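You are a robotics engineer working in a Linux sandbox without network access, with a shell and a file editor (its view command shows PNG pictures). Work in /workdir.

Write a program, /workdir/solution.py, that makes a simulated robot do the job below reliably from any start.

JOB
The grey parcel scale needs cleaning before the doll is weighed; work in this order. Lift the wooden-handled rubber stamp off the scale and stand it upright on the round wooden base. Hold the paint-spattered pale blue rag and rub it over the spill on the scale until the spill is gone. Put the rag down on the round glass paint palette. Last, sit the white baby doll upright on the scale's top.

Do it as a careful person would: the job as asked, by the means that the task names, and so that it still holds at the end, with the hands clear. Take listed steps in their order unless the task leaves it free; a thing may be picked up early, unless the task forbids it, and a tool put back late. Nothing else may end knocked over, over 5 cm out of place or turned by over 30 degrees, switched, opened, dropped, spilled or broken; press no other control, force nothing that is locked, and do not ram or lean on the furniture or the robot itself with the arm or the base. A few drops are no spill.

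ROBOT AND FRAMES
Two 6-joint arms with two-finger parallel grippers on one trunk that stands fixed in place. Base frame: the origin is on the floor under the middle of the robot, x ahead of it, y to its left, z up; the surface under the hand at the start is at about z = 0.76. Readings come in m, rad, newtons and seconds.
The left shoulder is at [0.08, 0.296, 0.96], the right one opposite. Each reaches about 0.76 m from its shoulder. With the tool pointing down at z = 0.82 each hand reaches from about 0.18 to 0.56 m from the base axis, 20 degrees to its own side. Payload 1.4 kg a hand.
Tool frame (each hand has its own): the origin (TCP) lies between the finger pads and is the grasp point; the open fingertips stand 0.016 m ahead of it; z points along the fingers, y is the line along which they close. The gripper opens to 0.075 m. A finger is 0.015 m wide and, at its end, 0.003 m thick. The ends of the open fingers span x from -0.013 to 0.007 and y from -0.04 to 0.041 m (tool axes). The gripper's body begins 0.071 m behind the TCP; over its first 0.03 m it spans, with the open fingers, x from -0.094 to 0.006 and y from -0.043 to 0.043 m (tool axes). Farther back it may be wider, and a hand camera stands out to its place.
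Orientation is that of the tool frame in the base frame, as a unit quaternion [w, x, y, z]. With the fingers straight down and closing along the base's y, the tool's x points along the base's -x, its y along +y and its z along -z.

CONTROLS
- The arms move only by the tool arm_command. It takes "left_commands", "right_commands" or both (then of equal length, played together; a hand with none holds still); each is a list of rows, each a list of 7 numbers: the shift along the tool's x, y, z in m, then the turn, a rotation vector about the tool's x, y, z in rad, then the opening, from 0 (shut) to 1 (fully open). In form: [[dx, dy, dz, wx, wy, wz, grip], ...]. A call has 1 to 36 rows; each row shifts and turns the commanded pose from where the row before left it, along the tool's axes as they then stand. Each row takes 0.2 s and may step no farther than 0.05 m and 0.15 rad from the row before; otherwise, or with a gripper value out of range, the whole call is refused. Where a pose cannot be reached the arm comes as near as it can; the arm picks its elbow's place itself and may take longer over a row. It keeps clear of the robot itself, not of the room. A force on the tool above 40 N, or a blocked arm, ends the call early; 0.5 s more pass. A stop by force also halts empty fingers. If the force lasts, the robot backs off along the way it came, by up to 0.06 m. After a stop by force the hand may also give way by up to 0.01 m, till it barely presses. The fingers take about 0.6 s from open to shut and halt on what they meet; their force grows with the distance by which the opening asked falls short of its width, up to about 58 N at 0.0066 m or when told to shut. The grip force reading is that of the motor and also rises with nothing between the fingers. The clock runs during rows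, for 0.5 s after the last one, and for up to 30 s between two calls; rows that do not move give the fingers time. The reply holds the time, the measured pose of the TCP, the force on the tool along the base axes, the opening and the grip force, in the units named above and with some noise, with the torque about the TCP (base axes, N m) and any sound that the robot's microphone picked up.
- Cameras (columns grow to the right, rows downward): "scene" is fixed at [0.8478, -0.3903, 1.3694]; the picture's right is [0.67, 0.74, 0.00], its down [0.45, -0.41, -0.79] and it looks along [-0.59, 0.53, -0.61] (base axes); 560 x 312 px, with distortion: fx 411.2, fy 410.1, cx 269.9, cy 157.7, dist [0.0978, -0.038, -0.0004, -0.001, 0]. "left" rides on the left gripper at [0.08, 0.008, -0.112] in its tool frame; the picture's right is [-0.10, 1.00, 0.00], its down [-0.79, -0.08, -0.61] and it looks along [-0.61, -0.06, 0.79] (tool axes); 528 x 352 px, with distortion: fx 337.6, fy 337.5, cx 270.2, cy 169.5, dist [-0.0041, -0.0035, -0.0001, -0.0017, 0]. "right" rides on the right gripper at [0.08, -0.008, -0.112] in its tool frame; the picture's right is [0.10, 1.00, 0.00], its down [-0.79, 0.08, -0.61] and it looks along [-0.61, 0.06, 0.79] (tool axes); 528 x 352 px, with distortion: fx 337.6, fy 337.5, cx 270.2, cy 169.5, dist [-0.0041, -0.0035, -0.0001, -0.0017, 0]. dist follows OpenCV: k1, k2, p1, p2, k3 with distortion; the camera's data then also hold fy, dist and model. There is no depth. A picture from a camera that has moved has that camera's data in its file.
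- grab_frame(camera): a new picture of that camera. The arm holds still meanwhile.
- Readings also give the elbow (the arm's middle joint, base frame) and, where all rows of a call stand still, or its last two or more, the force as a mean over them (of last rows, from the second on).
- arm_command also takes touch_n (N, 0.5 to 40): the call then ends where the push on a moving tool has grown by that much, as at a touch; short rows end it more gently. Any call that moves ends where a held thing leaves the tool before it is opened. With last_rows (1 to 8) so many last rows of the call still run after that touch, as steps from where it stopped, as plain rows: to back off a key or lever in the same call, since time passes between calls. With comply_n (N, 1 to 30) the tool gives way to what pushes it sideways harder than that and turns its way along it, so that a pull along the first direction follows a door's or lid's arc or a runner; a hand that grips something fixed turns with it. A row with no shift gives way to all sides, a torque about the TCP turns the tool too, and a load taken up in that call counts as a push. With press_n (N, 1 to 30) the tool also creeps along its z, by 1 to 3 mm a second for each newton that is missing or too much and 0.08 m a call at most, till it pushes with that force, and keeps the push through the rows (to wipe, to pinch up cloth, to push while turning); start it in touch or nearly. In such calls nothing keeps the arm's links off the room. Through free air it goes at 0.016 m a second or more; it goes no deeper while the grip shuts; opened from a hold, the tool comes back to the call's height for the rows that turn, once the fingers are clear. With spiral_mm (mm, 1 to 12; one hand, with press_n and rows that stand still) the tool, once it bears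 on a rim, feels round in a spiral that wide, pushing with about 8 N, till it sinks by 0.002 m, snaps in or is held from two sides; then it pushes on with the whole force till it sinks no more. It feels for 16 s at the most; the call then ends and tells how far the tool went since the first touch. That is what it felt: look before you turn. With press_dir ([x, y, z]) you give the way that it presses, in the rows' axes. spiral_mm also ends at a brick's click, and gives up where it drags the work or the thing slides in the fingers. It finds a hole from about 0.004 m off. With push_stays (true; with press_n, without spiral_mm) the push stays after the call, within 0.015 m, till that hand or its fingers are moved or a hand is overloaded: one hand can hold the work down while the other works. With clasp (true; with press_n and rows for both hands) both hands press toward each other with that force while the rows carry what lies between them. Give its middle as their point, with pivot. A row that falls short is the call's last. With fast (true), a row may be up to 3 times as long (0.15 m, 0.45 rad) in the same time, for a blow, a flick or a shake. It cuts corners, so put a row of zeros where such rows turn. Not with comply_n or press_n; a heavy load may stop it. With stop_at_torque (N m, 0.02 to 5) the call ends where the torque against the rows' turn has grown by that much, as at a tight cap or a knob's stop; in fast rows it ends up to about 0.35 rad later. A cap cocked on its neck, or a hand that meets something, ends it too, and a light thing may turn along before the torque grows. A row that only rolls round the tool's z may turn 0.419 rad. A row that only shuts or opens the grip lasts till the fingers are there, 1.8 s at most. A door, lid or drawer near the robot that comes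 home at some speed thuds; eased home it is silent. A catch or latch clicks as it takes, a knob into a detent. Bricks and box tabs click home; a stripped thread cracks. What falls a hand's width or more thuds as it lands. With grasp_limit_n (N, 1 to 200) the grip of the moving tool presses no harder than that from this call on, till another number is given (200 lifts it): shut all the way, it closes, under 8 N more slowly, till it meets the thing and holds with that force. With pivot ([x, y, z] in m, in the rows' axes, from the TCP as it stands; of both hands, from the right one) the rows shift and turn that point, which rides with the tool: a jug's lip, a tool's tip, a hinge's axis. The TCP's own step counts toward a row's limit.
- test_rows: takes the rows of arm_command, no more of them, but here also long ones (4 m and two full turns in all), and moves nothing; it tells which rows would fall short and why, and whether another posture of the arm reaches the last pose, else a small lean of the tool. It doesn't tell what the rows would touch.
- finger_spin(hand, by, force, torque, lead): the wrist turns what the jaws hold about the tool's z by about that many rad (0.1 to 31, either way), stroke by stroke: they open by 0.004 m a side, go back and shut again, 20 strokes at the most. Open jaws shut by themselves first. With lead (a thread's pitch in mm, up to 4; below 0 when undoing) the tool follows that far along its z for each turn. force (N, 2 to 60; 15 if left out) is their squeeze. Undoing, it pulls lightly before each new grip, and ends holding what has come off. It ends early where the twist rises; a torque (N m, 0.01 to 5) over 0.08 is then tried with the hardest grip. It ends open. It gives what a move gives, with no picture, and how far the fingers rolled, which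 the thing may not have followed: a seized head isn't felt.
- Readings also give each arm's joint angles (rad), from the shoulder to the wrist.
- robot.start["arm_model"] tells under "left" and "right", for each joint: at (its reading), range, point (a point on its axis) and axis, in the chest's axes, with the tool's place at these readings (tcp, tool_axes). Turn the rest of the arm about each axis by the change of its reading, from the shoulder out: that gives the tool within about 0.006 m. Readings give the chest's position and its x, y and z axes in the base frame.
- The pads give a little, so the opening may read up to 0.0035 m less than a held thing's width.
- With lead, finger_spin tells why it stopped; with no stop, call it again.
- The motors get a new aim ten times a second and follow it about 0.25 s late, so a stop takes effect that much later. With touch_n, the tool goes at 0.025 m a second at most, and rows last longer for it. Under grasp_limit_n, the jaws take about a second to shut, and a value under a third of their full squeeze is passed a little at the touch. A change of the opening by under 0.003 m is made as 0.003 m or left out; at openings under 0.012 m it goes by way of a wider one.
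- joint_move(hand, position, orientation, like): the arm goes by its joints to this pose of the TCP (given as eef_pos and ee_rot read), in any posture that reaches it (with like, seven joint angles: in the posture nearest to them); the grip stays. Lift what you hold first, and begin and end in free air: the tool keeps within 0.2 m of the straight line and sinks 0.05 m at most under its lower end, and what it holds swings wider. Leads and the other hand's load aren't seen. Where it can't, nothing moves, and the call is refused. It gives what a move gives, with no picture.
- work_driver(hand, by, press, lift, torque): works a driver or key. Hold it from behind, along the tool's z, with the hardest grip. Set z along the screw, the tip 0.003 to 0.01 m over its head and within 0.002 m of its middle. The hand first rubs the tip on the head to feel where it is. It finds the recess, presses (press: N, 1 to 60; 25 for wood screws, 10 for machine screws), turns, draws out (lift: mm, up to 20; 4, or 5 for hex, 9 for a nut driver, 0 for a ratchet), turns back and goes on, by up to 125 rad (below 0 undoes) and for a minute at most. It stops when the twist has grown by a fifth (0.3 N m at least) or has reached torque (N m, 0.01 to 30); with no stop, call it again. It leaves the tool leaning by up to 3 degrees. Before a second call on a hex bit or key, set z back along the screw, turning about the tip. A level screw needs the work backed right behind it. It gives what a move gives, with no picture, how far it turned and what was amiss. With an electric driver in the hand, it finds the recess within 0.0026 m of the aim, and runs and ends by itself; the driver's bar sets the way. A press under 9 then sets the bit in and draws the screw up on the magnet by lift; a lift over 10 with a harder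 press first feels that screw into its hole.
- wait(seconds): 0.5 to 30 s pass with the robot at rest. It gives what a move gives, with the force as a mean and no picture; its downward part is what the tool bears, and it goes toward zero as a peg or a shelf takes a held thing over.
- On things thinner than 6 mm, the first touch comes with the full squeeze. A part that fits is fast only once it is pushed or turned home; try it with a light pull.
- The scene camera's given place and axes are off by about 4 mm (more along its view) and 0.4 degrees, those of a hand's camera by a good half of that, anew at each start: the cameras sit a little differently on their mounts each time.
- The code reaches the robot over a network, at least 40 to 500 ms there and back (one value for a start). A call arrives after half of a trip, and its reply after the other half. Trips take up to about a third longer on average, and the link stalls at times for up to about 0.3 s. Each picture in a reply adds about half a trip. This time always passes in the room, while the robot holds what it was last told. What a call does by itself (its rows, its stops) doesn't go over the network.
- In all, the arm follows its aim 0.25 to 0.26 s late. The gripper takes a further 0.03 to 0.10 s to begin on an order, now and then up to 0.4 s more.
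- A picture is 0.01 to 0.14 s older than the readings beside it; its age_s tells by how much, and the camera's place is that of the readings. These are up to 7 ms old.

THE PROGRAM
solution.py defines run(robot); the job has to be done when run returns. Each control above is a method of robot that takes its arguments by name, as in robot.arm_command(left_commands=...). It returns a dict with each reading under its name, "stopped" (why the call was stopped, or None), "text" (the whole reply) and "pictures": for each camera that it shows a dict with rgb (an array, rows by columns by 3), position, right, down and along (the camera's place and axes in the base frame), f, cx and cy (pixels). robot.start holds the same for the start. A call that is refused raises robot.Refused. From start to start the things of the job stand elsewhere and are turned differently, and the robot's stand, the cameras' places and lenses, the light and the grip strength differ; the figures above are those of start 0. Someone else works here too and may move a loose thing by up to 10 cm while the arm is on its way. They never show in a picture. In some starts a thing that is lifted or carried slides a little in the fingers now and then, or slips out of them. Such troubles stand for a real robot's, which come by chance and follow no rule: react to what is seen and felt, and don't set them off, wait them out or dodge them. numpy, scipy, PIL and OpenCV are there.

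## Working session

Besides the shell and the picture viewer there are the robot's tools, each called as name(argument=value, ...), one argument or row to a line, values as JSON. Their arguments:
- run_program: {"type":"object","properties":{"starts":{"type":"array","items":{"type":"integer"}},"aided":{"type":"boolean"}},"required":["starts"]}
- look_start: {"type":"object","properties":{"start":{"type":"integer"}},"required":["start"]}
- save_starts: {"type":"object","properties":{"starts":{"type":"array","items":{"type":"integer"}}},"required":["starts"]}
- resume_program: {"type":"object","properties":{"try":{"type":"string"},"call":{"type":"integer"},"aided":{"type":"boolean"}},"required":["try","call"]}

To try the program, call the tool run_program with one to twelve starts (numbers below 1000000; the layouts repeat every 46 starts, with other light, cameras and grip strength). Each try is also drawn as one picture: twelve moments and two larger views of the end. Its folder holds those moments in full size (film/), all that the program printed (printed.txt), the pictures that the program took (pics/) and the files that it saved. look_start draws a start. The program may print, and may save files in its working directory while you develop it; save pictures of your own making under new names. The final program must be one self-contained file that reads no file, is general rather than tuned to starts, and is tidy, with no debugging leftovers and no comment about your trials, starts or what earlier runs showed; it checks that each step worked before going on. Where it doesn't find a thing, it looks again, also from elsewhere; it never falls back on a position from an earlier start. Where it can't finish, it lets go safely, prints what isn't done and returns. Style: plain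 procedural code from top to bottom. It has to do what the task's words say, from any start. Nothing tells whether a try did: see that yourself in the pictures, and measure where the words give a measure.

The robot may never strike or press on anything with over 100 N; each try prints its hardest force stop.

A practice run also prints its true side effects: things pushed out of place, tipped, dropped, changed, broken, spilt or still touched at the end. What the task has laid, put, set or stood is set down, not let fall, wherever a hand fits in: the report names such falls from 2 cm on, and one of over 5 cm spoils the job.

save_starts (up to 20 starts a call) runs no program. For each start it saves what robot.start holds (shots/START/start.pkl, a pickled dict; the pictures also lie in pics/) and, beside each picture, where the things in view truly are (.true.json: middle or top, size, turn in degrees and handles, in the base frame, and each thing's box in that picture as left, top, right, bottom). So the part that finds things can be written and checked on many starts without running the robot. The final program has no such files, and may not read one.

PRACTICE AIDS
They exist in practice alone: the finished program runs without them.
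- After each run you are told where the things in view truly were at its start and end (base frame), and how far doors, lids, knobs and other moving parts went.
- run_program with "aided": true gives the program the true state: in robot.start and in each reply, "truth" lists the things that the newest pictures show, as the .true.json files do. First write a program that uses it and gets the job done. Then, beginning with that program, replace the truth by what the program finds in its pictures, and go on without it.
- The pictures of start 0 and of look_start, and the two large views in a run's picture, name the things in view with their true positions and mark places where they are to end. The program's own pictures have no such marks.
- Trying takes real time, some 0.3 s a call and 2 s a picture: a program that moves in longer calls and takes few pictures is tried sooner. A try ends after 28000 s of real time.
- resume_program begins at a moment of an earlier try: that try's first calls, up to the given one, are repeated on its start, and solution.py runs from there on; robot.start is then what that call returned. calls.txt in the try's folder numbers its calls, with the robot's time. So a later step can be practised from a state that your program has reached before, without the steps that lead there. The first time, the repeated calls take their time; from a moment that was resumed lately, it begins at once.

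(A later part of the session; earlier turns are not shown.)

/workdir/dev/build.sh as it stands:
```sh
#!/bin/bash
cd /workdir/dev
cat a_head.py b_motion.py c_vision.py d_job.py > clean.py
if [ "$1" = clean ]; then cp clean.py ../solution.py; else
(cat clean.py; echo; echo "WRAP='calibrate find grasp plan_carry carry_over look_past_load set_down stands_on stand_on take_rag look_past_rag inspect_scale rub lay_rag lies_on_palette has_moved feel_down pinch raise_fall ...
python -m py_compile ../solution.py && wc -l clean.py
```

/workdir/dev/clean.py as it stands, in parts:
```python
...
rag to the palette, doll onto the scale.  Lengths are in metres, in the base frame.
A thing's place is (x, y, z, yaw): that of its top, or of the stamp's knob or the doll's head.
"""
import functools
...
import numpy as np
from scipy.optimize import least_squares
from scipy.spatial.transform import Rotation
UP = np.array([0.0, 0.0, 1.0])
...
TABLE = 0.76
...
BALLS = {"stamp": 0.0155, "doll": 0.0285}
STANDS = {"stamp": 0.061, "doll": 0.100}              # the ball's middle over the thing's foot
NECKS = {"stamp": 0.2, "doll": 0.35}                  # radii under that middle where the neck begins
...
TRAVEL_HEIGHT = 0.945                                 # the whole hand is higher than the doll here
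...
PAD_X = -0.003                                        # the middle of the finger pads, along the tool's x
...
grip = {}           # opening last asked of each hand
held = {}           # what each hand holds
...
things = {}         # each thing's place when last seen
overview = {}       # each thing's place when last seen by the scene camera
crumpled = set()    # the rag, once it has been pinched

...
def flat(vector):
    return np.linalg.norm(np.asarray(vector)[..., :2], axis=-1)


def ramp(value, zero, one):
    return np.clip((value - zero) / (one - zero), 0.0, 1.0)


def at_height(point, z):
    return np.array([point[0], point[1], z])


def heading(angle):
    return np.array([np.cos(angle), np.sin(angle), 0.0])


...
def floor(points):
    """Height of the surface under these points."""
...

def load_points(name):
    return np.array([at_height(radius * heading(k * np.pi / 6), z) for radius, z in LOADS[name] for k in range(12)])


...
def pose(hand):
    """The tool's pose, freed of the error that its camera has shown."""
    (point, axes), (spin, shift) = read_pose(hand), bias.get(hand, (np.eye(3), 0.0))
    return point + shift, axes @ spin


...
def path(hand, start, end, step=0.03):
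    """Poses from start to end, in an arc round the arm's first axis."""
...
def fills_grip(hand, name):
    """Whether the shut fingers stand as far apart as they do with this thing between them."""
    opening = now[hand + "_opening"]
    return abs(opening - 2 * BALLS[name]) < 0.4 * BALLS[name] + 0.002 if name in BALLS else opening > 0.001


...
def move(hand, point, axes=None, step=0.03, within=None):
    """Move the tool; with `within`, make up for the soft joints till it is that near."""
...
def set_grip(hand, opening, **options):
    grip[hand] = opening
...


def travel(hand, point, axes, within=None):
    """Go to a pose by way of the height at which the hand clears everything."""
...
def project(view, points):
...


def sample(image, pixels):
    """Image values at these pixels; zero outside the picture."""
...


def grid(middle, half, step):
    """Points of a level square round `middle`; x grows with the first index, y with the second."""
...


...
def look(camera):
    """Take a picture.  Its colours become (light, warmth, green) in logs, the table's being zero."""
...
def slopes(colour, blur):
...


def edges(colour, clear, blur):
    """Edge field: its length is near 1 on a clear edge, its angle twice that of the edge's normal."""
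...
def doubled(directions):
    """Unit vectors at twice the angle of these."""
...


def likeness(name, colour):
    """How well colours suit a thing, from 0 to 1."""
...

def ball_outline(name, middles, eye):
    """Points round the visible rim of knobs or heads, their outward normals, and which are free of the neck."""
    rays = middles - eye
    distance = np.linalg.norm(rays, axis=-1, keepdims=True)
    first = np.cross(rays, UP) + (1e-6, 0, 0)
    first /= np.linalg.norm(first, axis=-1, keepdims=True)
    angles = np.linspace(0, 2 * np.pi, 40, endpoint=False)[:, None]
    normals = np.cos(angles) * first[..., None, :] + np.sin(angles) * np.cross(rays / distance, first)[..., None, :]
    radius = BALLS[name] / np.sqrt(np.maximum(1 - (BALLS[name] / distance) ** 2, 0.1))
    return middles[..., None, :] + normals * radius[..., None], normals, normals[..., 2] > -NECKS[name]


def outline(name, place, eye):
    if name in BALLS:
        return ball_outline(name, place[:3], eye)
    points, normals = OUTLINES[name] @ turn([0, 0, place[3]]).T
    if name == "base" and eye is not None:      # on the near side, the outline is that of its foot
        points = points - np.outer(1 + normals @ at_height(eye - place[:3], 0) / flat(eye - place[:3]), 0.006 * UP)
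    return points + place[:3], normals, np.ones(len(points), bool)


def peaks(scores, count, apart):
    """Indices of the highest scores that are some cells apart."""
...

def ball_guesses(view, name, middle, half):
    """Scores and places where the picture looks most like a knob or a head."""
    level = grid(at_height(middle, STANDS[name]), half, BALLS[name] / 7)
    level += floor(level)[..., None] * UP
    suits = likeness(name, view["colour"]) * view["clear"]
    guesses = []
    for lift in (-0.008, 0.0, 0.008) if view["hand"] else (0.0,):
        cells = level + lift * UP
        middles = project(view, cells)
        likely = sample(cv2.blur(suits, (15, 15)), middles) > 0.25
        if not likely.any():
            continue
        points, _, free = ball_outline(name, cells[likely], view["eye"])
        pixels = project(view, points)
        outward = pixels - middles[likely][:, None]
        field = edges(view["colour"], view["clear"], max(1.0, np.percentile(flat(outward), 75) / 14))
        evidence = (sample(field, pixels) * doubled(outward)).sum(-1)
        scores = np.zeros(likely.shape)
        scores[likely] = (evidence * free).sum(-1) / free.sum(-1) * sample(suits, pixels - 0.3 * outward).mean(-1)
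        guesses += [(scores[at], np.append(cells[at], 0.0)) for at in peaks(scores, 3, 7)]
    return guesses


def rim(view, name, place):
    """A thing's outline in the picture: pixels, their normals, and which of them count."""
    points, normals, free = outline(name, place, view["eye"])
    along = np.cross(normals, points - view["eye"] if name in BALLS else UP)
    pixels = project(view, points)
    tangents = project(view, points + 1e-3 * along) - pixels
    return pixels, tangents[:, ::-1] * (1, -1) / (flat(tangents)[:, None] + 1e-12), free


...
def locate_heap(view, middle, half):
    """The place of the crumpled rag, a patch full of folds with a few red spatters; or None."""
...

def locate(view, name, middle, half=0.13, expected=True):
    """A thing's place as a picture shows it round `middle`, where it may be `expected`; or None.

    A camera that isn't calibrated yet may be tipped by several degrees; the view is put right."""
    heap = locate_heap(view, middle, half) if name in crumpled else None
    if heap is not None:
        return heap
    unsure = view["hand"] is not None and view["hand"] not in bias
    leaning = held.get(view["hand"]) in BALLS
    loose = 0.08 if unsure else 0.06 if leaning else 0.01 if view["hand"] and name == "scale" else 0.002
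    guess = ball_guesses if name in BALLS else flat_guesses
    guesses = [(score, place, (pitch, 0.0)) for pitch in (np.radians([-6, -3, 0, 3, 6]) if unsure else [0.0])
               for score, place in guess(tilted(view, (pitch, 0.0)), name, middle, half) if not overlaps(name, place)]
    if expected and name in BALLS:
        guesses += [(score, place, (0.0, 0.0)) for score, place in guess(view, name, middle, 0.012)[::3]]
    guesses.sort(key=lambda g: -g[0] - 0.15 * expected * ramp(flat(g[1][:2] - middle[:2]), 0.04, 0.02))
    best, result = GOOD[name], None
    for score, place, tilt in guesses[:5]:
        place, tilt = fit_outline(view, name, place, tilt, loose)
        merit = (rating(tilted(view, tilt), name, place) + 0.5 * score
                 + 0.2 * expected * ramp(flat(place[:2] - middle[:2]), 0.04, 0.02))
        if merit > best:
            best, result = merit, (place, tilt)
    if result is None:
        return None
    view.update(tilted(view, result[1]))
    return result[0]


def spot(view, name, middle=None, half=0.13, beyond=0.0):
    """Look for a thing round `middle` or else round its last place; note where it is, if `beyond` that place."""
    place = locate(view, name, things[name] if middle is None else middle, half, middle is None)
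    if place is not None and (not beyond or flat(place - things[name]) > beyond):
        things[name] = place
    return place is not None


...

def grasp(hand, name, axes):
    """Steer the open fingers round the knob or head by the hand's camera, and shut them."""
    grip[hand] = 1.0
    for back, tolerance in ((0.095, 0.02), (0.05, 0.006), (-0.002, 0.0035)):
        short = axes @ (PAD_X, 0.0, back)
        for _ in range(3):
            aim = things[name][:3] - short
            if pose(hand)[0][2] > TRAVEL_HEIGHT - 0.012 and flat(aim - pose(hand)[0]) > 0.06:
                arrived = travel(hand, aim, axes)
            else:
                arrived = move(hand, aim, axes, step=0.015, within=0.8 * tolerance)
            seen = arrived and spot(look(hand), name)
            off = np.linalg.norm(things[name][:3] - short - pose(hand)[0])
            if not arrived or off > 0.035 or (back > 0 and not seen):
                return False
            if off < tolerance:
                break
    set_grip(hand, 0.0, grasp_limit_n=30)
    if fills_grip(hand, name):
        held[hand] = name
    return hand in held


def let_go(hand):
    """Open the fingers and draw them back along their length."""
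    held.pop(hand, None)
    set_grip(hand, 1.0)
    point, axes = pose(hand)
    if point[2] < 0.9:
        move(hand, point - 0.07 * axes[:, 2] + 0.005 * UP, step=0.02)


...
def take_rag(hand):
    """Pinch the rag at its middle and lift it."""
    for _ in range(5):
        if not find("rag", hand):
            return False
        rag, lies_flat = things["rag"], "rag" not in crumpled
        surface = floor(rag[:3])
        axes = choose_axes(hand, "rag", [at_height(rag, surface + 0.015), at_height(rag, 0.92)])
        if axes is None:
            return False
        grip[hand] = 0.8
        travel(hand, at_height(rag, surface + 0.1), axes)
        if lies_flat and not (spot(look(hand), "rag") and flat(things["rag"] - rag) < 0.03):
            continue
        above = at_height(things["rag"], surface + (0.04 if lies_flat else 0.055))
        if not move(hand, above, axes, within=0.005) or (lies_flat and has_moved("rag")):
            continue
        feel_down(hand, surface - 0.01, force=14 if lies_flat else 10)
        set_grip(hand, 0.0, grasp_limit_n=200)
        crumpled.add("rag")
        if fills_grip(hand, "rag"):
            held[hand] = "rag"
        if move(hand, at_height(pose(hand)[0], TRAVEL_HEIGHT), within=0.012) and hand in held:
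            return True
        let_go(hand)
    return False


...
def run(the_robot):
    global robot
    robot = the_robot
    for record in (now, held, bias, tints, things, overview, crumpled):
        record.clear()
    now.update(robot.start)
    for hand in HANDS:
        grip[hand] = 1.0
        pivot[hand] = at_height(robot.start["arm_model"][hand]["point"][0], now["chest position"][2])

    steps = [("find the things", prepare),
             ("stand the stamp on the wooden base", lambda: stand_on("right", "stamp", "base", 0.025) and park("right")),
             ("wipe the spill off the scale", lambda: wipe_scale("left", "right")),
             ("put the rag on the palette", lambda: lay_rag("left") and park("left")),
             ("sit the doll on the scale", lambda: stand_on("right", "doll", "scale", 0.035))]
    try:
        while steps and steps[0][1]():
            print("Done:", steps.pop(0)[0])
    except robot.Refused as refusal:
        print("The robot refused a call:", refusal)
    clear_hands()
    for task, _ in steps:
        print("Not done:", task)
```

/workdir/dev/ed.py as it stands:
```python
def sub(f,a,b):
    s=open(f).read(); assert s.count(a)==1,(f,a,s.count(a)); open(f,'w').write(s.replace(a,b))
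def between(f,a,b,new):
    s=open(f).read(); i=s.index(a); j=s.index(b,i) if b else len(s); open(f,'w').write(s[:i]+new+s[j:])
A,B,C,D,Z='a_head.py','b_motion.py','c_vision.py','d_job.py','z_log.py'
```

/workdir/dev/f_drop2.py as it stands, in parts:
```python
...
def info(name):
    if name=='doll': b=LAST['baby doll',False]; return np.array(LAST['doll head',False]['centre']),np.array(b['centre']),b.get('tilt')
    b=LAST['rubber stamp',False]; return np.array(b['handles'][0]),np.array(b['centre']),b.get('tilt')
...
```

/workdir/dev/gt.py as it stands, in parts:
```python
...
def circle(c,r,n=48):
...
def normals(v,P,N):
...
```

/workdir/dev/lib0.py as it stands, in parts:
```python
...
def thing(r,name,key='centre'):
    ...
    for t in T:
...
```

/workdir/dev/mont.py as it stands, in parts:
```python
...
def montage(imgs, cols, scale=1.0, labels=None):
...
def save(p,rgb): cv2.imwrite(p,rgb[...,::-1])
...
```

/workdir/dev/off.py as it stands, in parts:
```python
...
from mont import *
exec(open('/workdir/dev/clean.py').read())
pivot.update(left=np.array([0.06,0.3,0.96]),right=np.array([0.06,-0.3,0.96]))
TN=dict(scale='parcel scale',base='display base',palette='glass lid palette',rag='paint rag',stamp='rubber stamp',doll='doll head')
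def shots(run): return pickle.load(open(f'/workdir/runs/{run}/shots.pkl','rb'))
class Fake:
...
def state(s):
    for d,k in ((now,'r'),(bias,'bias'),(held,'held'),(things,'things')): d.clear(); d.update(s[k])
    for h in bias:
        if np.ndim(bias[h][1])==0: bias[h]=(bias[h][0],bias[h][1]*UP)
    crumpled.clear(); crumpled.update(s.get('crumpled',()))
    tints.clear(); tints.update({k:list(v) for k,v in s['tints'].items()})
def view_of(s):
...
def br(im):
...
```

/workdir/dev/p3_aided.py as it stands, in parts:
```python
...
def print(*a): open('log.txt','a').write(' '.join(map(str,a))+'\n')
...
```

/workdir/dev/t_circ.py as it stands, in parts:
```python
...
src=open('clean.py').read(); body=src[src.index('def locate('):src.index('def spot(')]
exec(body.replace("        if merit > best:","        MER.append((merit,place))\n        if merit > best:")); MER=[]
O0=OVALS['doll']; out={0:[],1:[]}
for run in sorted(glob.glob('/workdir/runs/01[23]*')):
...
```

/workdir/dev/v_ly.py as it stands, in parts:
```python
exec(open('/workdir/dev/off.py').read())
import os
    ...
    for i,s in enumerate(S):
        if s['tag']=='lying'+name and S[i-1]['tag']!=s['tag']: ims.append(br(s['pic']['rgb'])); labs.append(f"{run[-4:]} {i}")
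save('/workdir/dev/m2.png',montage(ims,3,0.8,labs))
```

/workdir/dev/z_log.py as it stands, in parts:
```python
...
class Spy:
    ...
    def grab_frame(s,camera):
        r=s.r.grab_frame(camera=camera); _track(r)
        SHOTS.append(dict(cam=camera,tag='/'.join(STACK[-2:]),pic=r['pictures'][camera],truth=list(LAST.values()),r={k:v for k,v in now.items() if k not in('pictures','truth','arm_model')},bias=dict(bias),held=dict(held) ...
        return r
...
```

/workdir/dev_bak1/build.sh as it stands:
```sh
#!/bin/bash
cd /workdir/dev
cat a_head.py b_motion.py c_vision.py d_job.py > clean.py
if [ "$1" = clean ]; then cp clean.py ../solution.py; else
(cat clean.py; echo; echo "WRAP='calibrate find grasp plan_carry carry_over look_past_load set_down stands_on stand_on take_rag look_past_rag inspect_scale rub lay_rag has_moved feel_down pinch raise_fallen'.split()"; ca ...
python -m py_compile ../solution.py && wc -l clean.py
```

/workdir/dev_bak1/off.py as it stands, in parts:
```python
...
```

View /workdir/dev/m2.png

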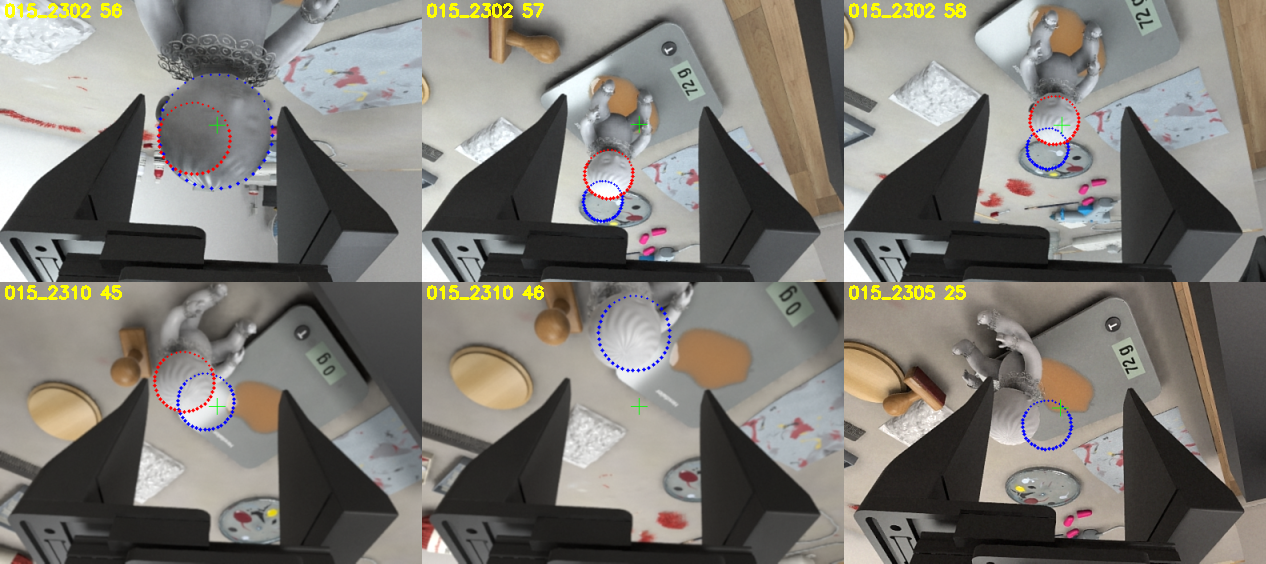

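```bash
cd /workdir/dev && cp -r /workdir/dev /workdir/dev_bak2 2>/dev/null; python - <<'EOF'
from ed import *
import re
for f in (A,C,D,Z,'off.py'):
    s=open(f).read(); s=s.replace('crumpled.','handled.').replace('in crumpled','in handled').replace('overview, crumpled','overview, handled').replace('crumpled=set(crumpled)','handled=set(handled)').replace("s.get('crumpled',())","s.get('handled',s.get('crumpled',()))"); open(f,'w').write(s)
sub(A,"crumpled = set()    # the rag, once it has been pinched","handled = set()     # things that the fingers have been at, so that they may lie crumpled or toppled")
sub(A,'''A thing's place is (x, y, z, yaw): that of its top, or of the stamp's knob or the doll's head.
''','''A thing's place is (x, y, z, yaw): that of its top, or of the stamp's knob or the doll's head;
if one of these two has toppled, yaw is the heading from there to the rest of it.
''')
sub(B,'''def load_points(''','''def is_toppled(name, place):
    return name in BALLS and place[2] < TABLE + STANDS[name] - 0.018


def load_points(''')
sub(C,'def ball_outline(name, middles, eye):','def ball_outline(name, middles, eye, neck):')
sub(C,'normals, normals[..., 2] > -NECKS[name]','normals, normals @ neck < NECKS[name]')
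sub(C,'return ball_outline(name, place[:3], eye)','return ball_outline(name, place[:3], eye, heading(place[3]) if is_toppled(name, place) else -UP)')
between(C,'def ball_guesses(','def rim(','''def body_heading(view, name, ball):
    """The heading from a toppled knob or head to the rest of the thing."""
    across, down = slopes(view["colour"], 1.5)
    shading = cv2.blur(ramp(np.sqrt((across ** 2 + down ** 2).sum(2)), 0.004, 0.015), (9, 9))
    angles = np.arange(72) * np.pi / 36
    rays = np.array([ball + np.outer(np.linspace(1.2, 3.2, 12) * BALLS[name], heading(angle)) for angle in angles])
    scores = sample(likeness(name, view["colour"]) * shading * view["clear"], project(view, rays)).mean(1)
    return angles[gaussian_filter1d(scores, 3, mode="wrap").argmax()]


def ball_guesses(view, name, middle, half):
    """Scores and places where the picture looks most like a knob or a head."""
    level = grid(at_height(middle, 0.0), half, BALLS[name] / 7)
    level += floor(level)[..., None] * UP
    suits = likeness(name, view["colour"]) * view["clear"]
    heights = [STANDS[name], BALLS[name] + 0.004] if name in handled else [STANDS[name]]
    guesses = []
    for height, lift in itertools.product(heights, (-0.008, 0.0, 0.008) if view["hand"] else (0.0,)):
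        cells, upright = level + (height + lift) * UP, height == STANDS[name]
        middles = project(view, cells)
        likely = sample(cv2.blur(suits, (15, 15)), middles) > 0.25
        if not likely.any():
            continue
        points, _, free = ball_outline(name, cells[likely], view["eye"], -UP * upright)
        pixels = project(view, points)
        outward = pixels - middles[likely][:, None]
        field = edges(view["colour"], view["clear"], max(1.0, np.percentile(flat(outward), 75) / 14))
        evidence = (sample(field, pixels) * doubled(outward)).sum(-1)
        scores = np.zeros(likely.shape)
        scores[likely] = (evidence * free).sum(-1) / free.sum(-1) * sample(suits, pixels - 0.3 * outward).mean(-1)
        guesses += [(scores[at], np.append(cells[at], 0.0 if upright else body_heading(view, name, cells[at])))
                    for at in peaks(scores, 3, 7)]
    return guesses


''')
sub(A,'from scipy.optimize','from scipy.ndimage import gaussian_filter1d\nfrom scipy.optimize')
sub(C,'''    heap = locate_heap(view, middle, half) if name in handled else None''','''    heap = locate_heap(view, middle, half) if name == "rag" and name in handled else None''')
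between(D,'def grasp(','def let_go(','''def grasp(hand, name, axes):
    """Steer the open fingers round the knob or head by the hand's camera, and shut them."""
    grip[hand] = 1.0
    for back, tolerance in ((0.095, 0.02), (0.05, 0.006), (-0.002, 0.0035)):
        short = axes @ (PAD_X, 0.0, back)
        for _ in range(3):
            aim = things[name][:3] - short
            if pose(hand)[0][2] > TRAVEL_HEIGHT - 0.012 and flat(aim - pose(hand)[0]) > 0.06:
                arrived = travel(hand, aim, axes)
            else:
                arrived = move(hand, aim, axes, step=0.015, within=0.8 * tolerance)
            seen = arrived and spot(look(hand), name, half=0.13 if back > 0 else 0.015)
            off = np.linalg.norm(things[name][:3] - short - pose(hand)[0])
            if not arrived or off > 0.035 or (0 < back < 0.06 and not seen):
                return False
            if off < tolerance:
                break
    handled.add(name)
    set_grip(hand, 0.0, grasp_limit_n=30)
    if fills_grip(hand, name):
        held[hand] = name
    return hand in held


''')
EOF
./build.sh; cat > t_ly.py <<'EOF'
exec(open('/workdir/dev/off.py').read())
import os
src=open('clean.py').read(); body=src[src.index('def locate('):src.index('def spot(')]
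exec(body.replace("        if merit > best:","        MER.append((merit,place))\n        if merit > best:")); MER=[]
ims=[];labs=[]
def info(s,name):
    T={t['name']:t for t in s['truth'] if 'top' not in t}
    if name=='doll': return np.array(T['doll head']['centre']),np.array(T['baby doll']['centre'])
    return np.array(T['rubber stamp']['handles'][0]),np.array(T['rubber stamp']['centre'])
for name in sys.argv[2].split(','):
  for run in sorted(glob.glob('/workdir/runs/'+sys.argv[1]+'*')):
    S=shots(os.path.basename(run))
    for i,s in enumerate(S):
        if s['tag']=='lying'+name and s['cam']!='scene':
            v=view_of(s); handled.add(name); ball,bd=info(s,name); MER.clear(); t0=time.time(); p=locate(v,name,ball+(0.03,0.03,0),0.13,False)
            a=np.arctan2(*(bd-ball)[1::-1]); im=br(s['pic']['rgb']).copy()
            mine=max([m for m,q in MER if np.linalg.norm(q[:3]-ball)<0.025],default=0); other=max([m for m,q in MER if np.linalg.norm(q[:3]-ball)>=0.025],default=0)
            print(name,run[-4:],i,None if p is None else ((1e3*(p[:3]-ball)).round().tolist(),'dir',round((np.degrees(p[3]-a)+180)%360-180)),'merit %.2f other %.2f'%(mine,other),'%.1fs'%(time.time()-t0))
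            if p is not None:
                for x,f in zip(*rim(v,name,p)[::2]): cv2.circle(im,tuple(np.round(x).astype(int).tolist()),2 if f else 1,(255,0,0),-1)
                cv2.line(im,*[tuple(project(v,q).astype(int).tolist()) for q in (p[:3],p[:3]+0.08*heading(p[3]))],(0,255,0),1)
            ims.append(im[:260,80:450]); labs.append(f'{run[-4:]} {i}')
save('/workdir/dev/m2.png',montage(ims,6,0.6,labs))
EOF
python t_ly.py 015 stamp,doll
```

```text
1080 clean.py
stamp 2300 12 ([11.0, -4.0, 3.0], 'dir', -3) merit 1.10 other 0.95 0.6s
stamp 2300 13 ([10.0, -4.0, 2.0], 'dir', -8) merit 1.08 other 1.03 0.6s
stamp 2300 14 ([11.0, -2.0, 3.0], 'dir', -8) merit 1.12 other 0.96 0.6s
stamp 2302 27 ([4.0, -6.0, -5.0], 'dir', -4) merit 1.11 other 0.64 0.6s
stamp 2302 28 ([5.0, -7.0, -4.0], 'dir', -4) merit 1.07 other 0.95 0.5s
stamp 2302 29 ([3.0, -6.0, -5.0], 'dir', -4) merit 1.08 other 0.66 0.6s
stamp 2303 12 ([9.0, 1.0, -5.0], 'dir', 6) merit 1.17 other 0.92 0.5s
stamp 2303 13 ([10.0, 2.0, -6.0], 'dir', 6) merit 1.15 other 0.98 0.5s
stamp 2303 14 ([5.0, -1.0, 2.0], 'dir', 6) merit 1.17 other 0.86 0.5s
stamp 2305 11 ([-4.0, 5.0, -1.0], 'dir', 10) merit 1.06 other 1.00 0.6s
stamp 2305 12 ([4.0, 7.0, -8.0], 'dir', 10) merit 1.08 other 1.02 0.5s
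stamp 2305 13 ([-29.0, -10.0, 24.0], 'dir', -175) merit 1.09 other 1.09 0.6s
doll 2300 25 ([74.0, 46.0, -11.0], 'dir', -174) merit 0.33 other 0.88 0.8s
doll 2300 26 None merit 0.35 other 0.68 0.8s
doll 2300 27 None merit 0.00 other 0.27 0.8s
doll 2303 35 ([-4.0, 134.0, 13.0], 'dir', 61) merit 0.00 other 0.72 0.7s
doll 2303 36 None merit 0.00 other 0.58 0.7s
doll 2303 37 None merit 0.00 other 0.70 0.7s
doll 2305 45 None merit 0.00 other 0.70 0.7s
doll 2305 46 None merit 0.00 other 0.71 0.7s
doll 2305 47 None merit 0.00 other 0.51 0.7s
doll 2307 39 ([9.0, -11.0, -3.0], 'dir', -7) merit 1.02 other 0.43 0.7s
doll 2307 40 None merit 0.71 other 0.37 0.7s
doll 2307 41 ([12.0, -7.0, -10.0], 'dir', -12) merit 0.88 other 0.48 0.7s
doll 2310 55 ([9.0, 12.0, -9.0], 'dir', -5) merit 0.80 other 0.70 0.8s
doll 2310 56 None merit 0.00 other 0.64 0.7s
doll 2310 57 ([9.0, 19.0, -10.0], 'dir', -10) merit 0.73 other 0.68 0.7s
```

View /workdir/dev/m2.png

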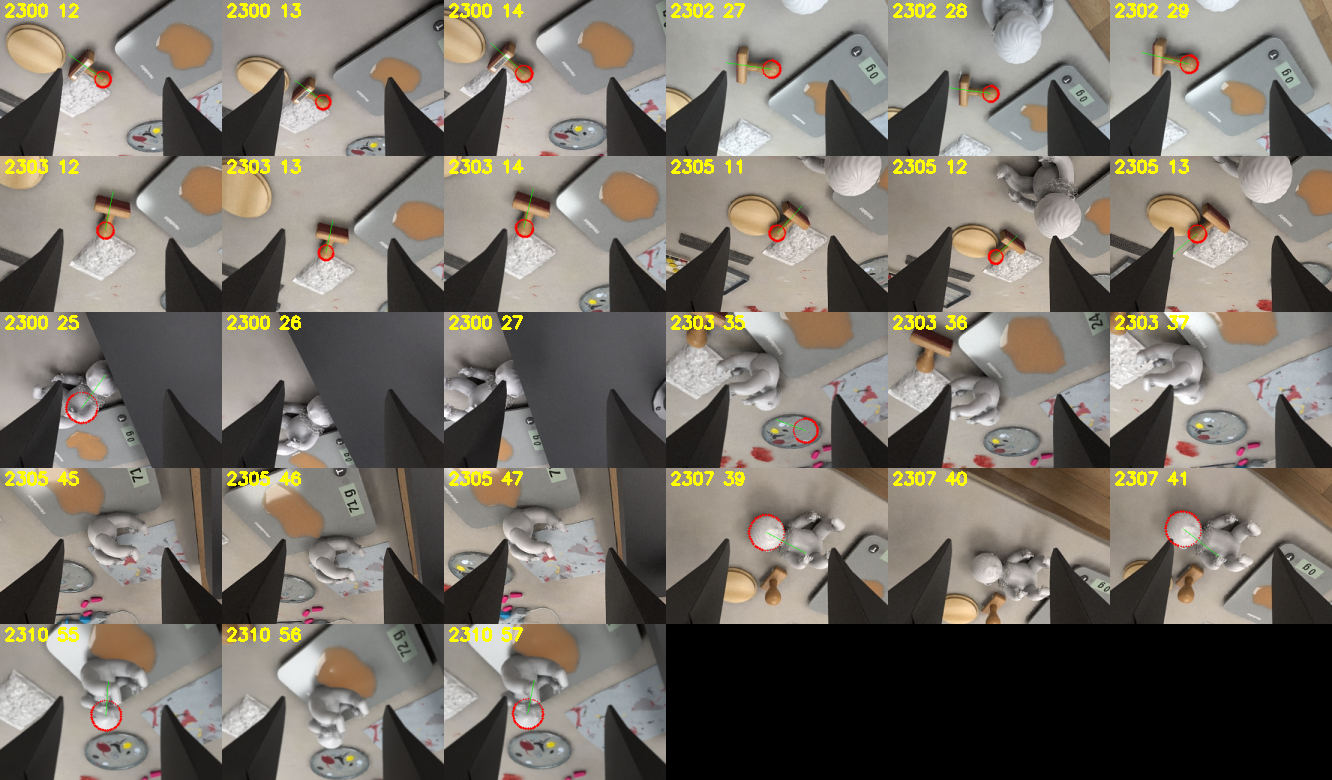

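```bash
cd /workdir/dev; wc -l a_head.py b_motion.py c_vision.py d_job.py z_log.py; cat build.sh; cat a_head.py b_motion.py
```

```text
   67 a_head.py
  223 b_motion.py
  382 c_vision.py
  408 d_job.py
   73 z_log.py
 1153 total
#!/bin/bash
cd /workdir/dev
cat a_head.py b_motion.py c_vision.py d_job.py > clean.py
if [ "$1" = clean ]; then cp clean.py ../solution.py; else
(cat clean.py; echo; echo "WRAP='calibrate find grasp plan_carry carry_over look_past_load set_down stands_on stand_on take_rag look_past_rag inspect_scale rub lay_rag lies_on_palette has_moved feel_down pinch raise_fallen'.split()"; cat z_log.py; [ -n "$1" ] && cat $1) > ../solution.py; fi
python -m py_compile ../solution.py && wc -l clean.py
"""Clean the parcel scale and sit the doll on it.

Order of work: stamp from the scale to the wooden base, wipe the spill with the rag,
rag to the palette, doll onto the scale.  Lengths are in metres, in the base frame.
A thing's place is (x, y, z, yaw): that of its top, or of the stamp's knob or the doll's head;
if one of these two has toppled, yaw is the heading from there to the rest of it.
"""
import functools
import itertools

import cv2
import numpy as np
from scipy.ndimage import gaussian_filter1d
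from scipy.optimize import least_squares
from scipy.spatial.transform import Rotation

UP = np.array([0.0, 0.0, 1.0])
HANDS = ("left", "right")

# The flat things.
TABLE = 0.76
TOPS = {"scale": TABLE + 0.018, "base": TABLE + 0.012, "palette": TABLE + 0.013, "rag": TABLE + 0.002}
RADII = {"scale": 0.085, "base": 0.049, "palette": 0.085, "rag": 0.099}
SYMMETRY = {"scale": 2 * np.pi, "rag": np.pi / 2}
SCALE_HALF = np.array([0.110, 0.085])
PAN = np.array([0.018, 0.0, 0.0])                     # middle of the weighing top, in the scale's axes
RUB_HALF = 0.058                                      # the fingers stay this near to that middle
DISPLAY, BUTTON = (-0.085, 0.0), (-0.086, -0.054)

# The tall things are held by a ball: the stamp's knob, the doll's head.
BALLS = {"stamp": 0.0155, "doll": 0.0285}
STANDS = {"stamp": 0.061, "doll": 0.100}              # the ball's middle over the thing's foot
NECKS = {"stamp": 0.2, "doll": 0.35}                  # radii under that middle where the neck begins
# What hangs under the TCP when a thing is held, as rings: (radius, height).
LOADS = {"stamp": [(0.015, 0.012), (0.035, -0.04), (0.035, -0.061)],
         "doll": [(0.028, 0.015), (0.065, -0.04), (0.075, -0.1)],
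         "rag": [(0.03, 0.0), (0.045, -0.06), (0.045, -0.125)]}

# Where a hand that holds one of them sees its target from: so far short of it, so far beside it.
OUTLOOKS = {"stamp": [(0.10, 0.13), (0.05, 0.12), (0.15, 0.17)], "doll": [(0.15, 0.09), (0.20, 0.12), (0.11, 0.07)]}

# Vision.
CELL = 0.003                                          # of top views
FAINT_EDGE = 0.01
TRUST = {"scale": 60, "base": 8, "palette": 8, "rag": 2, "stamp": 12, "doll": 5}   # weight of an outline
GOOD = {"scale": 0.7, "base": 0.82, "palette": 0.75, "rag": 0.55, "stamp": 0.92, "doll": 0.72}

# The robot.
TRAVEL_HEIGHT = 0.945                                 # the whole hand is higher than the doll here
SLAB_FRONT, SLAB_TOP = 0.16, 0.855                    # of the slab that carries the arms
PAD_X = -0.003                                        # the middle of the finger pads, along the tool's x
WRIST = np.array([-0.044, 0.0, -0.240])               # the wrist's pitch joint, in tool axes
REACH = 0.5                                           # from shoulder to wrist, short of a stretched arm
LEANS = np.radians([0, 8, 16, 22, 28, 34, 40, 46, 52, 58, -10, -20])
TWISTS = (0.0, 0.3, -0.3, 0.6, -0.6, 0.9, -0.9)       # of the hand against the arm's heading
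MARGINS = (0.018, 0.003)                              # room wanted, room needed

robot = None
now = {}            # newest readings
grip = {}           # opening last asked of each hand
held = {}           # what each hand holds
pivot = {}          # each arm's upright first axis
bias = {}           # each calibrated hand's true axes in its read axes, and its true place less the read one
tints = {}          # the table's colour in each camera's pictures
things = {}         # each thing's place when last seen
overview = {}       # each thing's place when last seen by the scene camera
handled = set()     # things that the fingers have been at, so that they may lie crumpled or toppled


# ---------------------------------------------------------------- geometry

def turn(vector):
    return Rotation.from_rotvec(vector).as_matrix()


def flat(vector):
    return np.linalg.norm(np.asarray(vector)[..., :2], axis=-1)


def ramp(value, zero, one):
    return np.clip((value - zero) / (one - zero), 0.0, 1.0)


def at_height(point, z):
    return np.array([point[0], point[1], z])


def heading(angle):
    return np.array([np.cos(angle), np.sin(angle), 0.0])


def attitude(yaw, lean):
    """Tool axes: fingers down, then leaning toward the heading yaw."""
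    return turn([0, 0, yaw]) @ turn([0, -lean, 0]) @ np.diag([-1.0, 1.0, -1.0])


def bearing(hand, point):
    """Heading of a point as seen from the arm's first axis."""
    return np.arctan2(point[1] - pivot[hand][1], point[0] - pivot[hand][0])


def polar(hand, distance, angle, z):
    return at_height(pivot[hand] + distance * heading(angle), z)


def on_scale(points):
    """From the scale's axes to the base frame."""
    return things["scale"][:3] + points @ turn([0, 0, things["scale"][3]]).T


def floor(points):
    """Height of the surface under these points."""
    height = np.full(points.shape[:-1], TABLE)
    if "scale" in things:
        local = (points - things["scale"][:3]) @ turn([0, 0, things["scale"][3]])
        height = np.where((abs(local[..., :2]) < SCALE_HALF).all(-1), TOPS["scale"], height)
    if "base" in things:
        height = np.where(flat(points - things["base"][:3]) < RADII["base"], TOPS["base"], height)
    return height


def is_toppled(name, place):
    return name in BALLS and place[2] < TABLE + STANDS[name] - 0.018


def load_points(name):
    return np.array([at_height(radius * heading(k * np.pi / 6), z) for radius, z in LOADS[name] for k in range(12)])


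# ---------------------------------------------------------------- moving the arms

def read_pose(hand):
    w, x, y, z = now[hand + "_ee_rot"]
    return np.array(now[hand + "_eef_pos"]), Rotation.from_quat([x, y, z, w]).as_matrix()


def pose(hand):
    """The tool's pose, freed of the error that its camera has shown."""
    (point, axes), (spin, shift) = read_pose(hand), bias.get(hand, (np.eye(3), 0.0))
    return point + shift, axes @ spin


def as_read(hand, point, axes):
    spin, shift = bias.get(hand, (np.eye(3), 0.0))
    return point - shift, axes @ spin.T


def path(hand, start, end, step=0.03):
    """Poses from start to end, in an arc round the arm's first axis."""
    (p0, axes0), (p1, axes1) = start, end
    a0, a1 = bearing(hand, p0), bearing(hand, p1)
    r0, r1 = flat(p0 - pivot[hand]), flat(p1 - pivot[hand])
    twist = Rotation.from_matrix(axes0.T @ turn([0, 0, a0 - a1]) @ axes1).as_rotvec()
    length = np.linalg.norm([r1 - r0, (a1 - a0) * max(r0, r1), p1[2] - p0[2]])
    count = int(max(length / step, (np.linalg.norm(twist) + abs(a1 - a0)) / 0.13)) + 1
    return [(polar(hand, r0 + t * (r1 - r0), a0 + t * (a1 - a0), p0[2] + t * (p1[2] - p0[2])),
             turn([0, 0, t * (a1 - a0)]) @ axes0 @ turn(t * twist)) for t in np.arange(1, count + 1) / count]


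def path_through(hand, stops, step=0.03):
    return [p for start, end in zip([pose(hand)] + stops, stops) for p in path(hand, start, end, step)]


def rows_through(hand, poses):
    poses = [as_read(hand, *p) for p in poses]
    rows = []
    for (p0, axes0), (p1, axes1) in zip([read_pose(hand)] + poses, poses):
        spin = Rotation.from_matrix(axes0.T @ axes1).as_rotvec()
        rows.append([float(v) for v in (*axes0.T @ (p1 - p0), *spin, grip[hand])])
    return rows


def fills_grip(hand, name):
    """Whether the shut fingers stand as far apart as they do with this thing between them."""
    opening = now[hand + "_opening"]
    return abs(opening - 2 * BALLS[name]) < 0.4 * BALLS[name] + 0.002 if name in BALLS else opening > 0.001


def play(hand, rows, **options):
    """Run rows.  Returns whether they ran to their end without anything leaving the fingers."""
    for first in range(0, len(rows), 36):
        now.update(robot.arm_command(**{hand + "_commands": rows[first:first + 36]}, **options))
        stopped = now["stopped"]
        if stopped and hand in held:
            now.update(robot.wait(seconds=1.5))
        if hand in held and not fills_grip(hand, held[hand]):
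            name = held.pop(hand)
            things[name] = np.append(at_height(pose(hand)[0], things[name][2]), 0.0)
            return False
        if stopped:
            return False
    return True


def move(hand, point, axes=None, step=0.03, within=None):
    """Move the tool; with `within`, make up for the soft joints till it is that near."""
    goal = (np.array(point[:3]), pose(hand)[1] if axes is None else axes)
    for _ in range(4):
        if not play(hand, rows_through(hand, path_through(hand, [goal], step))):
            return False
        if within is None or not within < np.linalg.norm(pose(hand)[0] - goal[0]) < 0.04:
            break
    return True


def nudge(hand, shift):
    """Shift the commanded pose by a small vector of the base frame."""
    return play(hand, [[float(v) for v in (*read_pose(hand)[1].T @ shift, 0, 0, 0, grip[hand])]])


def set_grip(hand, opening, **options):
    grip[hand] = opening
    play(hand, [[0, 0, 0, 0, 0, 0, opening]], **options)


def travel(hand, point, axes, within=None):
    """Go to a pose by way of the height at which the hand clears everything."""
    if pose(hand)[0][2] < TRAVEL_HEIGHT - 0.012:
        if not move(hand, at_height(pose(hand)[0], TRAVEL_HEIGHT), within=0.012):
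            return False
    if point[2] < TRAVEL_HEIGHT - 0.012 and not move(hand, at_height(point, TRAVEL_HEIGHT), axes, step=0.04):
        return False
    return move(hand, point, axes, step=0.04, within=within)


def park(hand):
    """Take the hand up and out to its own side."""
    side = 0.7 * np.sign(pivot[hand][1])
    point = polar(hand, 0.22, side, TRAVEL_HEIGHT if hand in held else 0.98)
    return np.linalg.norm(pose(hand)[0] - point) < 0.03 or travel(hand, point, attitude(side, 0.0))


def feel_down(hand, lowest, force=6.0):
    """Lower the tool in small steps till it stands still and presses with `force`.

    Friction in the joints shows both as force and as short stalls, so both signs are needed.
    Returns whether the tool met something above `lowest`."""
    if not nudge(hand, -0.01 * UP):
        return False
    heights = [pose(hand)[0][2]]
    while heights[-1] > lowest and nudge(hand, -0.003 * UP):
        heights.append(pose(hand)[0][2])
        stalled = np.sum(np.array(heights) < heights[-1] + 0.0025) - 1
        push = now[hand + "_wrist_force"][2]
        if stalled >= force / 1.2 or (stalled >= 2 and push > force) or push > force + 8:
            return True
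    return False


# ---------------------------------------------------------------- choosing how to hold the hand

def hand_points(opening):
    """Points on the outside of the gripper and its camera, in tool axes."""
    points = [(x, y, z) for x in (-0.094, -0.044, 0.006) for y in (-0.045, 0, 0.045) for z in (-0.071, -0.1)]
    points += [(x, y, z) for x in (0.06, 0.1) for y in (-0.03, 0, 0.03) for z in (-0.095, -0.135)]
    points += [(0.03, 0, -0.12), (-0.01, 0, -0.17), (0.0, 0, -0.24)]
    finger = [(0, 0.003, 0.016), (0, 0.008, -0.015), (0, 0.025, -0.05), (-0.05, 0.012, -0.035)]
    return np.array(points + [(x, side * (y + opening / 2), z) for x, y, z in finger for side in (-1, 1)])


def room(hand, name, poses):
    """Least room of a hand at work on one thing: to the slab, the other tall things and the end of its reach."""
    shape = hand_points(now[hand + "_opening"] if hand in held else 0.075)
    points = np.vstack([point + shape @ axes.T for point, axes in poses]
                       + [point + load_points(name) for point, _ in poses if held.get(hand) in BALLS])
    wrists = np.array([point + axes @ WRIST - pivot[hand] for point, axes in (as_read(hand, *p) for p in poses)])
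    gaps = [REACH - np.hypot(flat(wrists) - 0.02, wrists[:, 2]),
            np.maximum(points[:, 0] - SLAB_FRONT, points[:, 2] - SLAB_TOP)]
    for other in BALLS.keys() & things.keys() - {name}:
        ball, radius, foot = things[other][:3], BALLS[other], LOADS[other][-1][0]
        for wide, top in ((radius + 0.004, radius + 0.003), (foot, -0.03)):
            gaps.append(np.maximum(flat(points - ball) - wide, points[:, 2] - ball[2] - top))
    return np.concatenate(gaps).min()


def feasible(hand, poses):
    """Whether the arm, coming from above, gets to these poses."""
    angle = bearing(hand, poses[0][0])
    entry = (polar(hand, 0.3, angle, TRAVEL_HEIGHT), attitude(angle, 0.2))
    return "short" not in robot.test_rows(**{hand + "_commands": rows_through(hand, [entry] + poses)})["text"]


def choose_axes(hand, name, points, leans=LEANS, back=0.0, margins=MARGINS):
    """The first tool axes that suit these points and a spot `back` behind the first of them, or None."""
    for margin, lean, twist in itertools.product(margins, leans, TWISTS):
        axes = attitude(bearing(hand, points[0]) + twist, lean)
        poses = [(point, axes) for point in [points[0] - back * axes[:, 2], *points]]
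        if room(hand, name, poses) > margin and feasible(hand, poses):
            return axes
    return None
```

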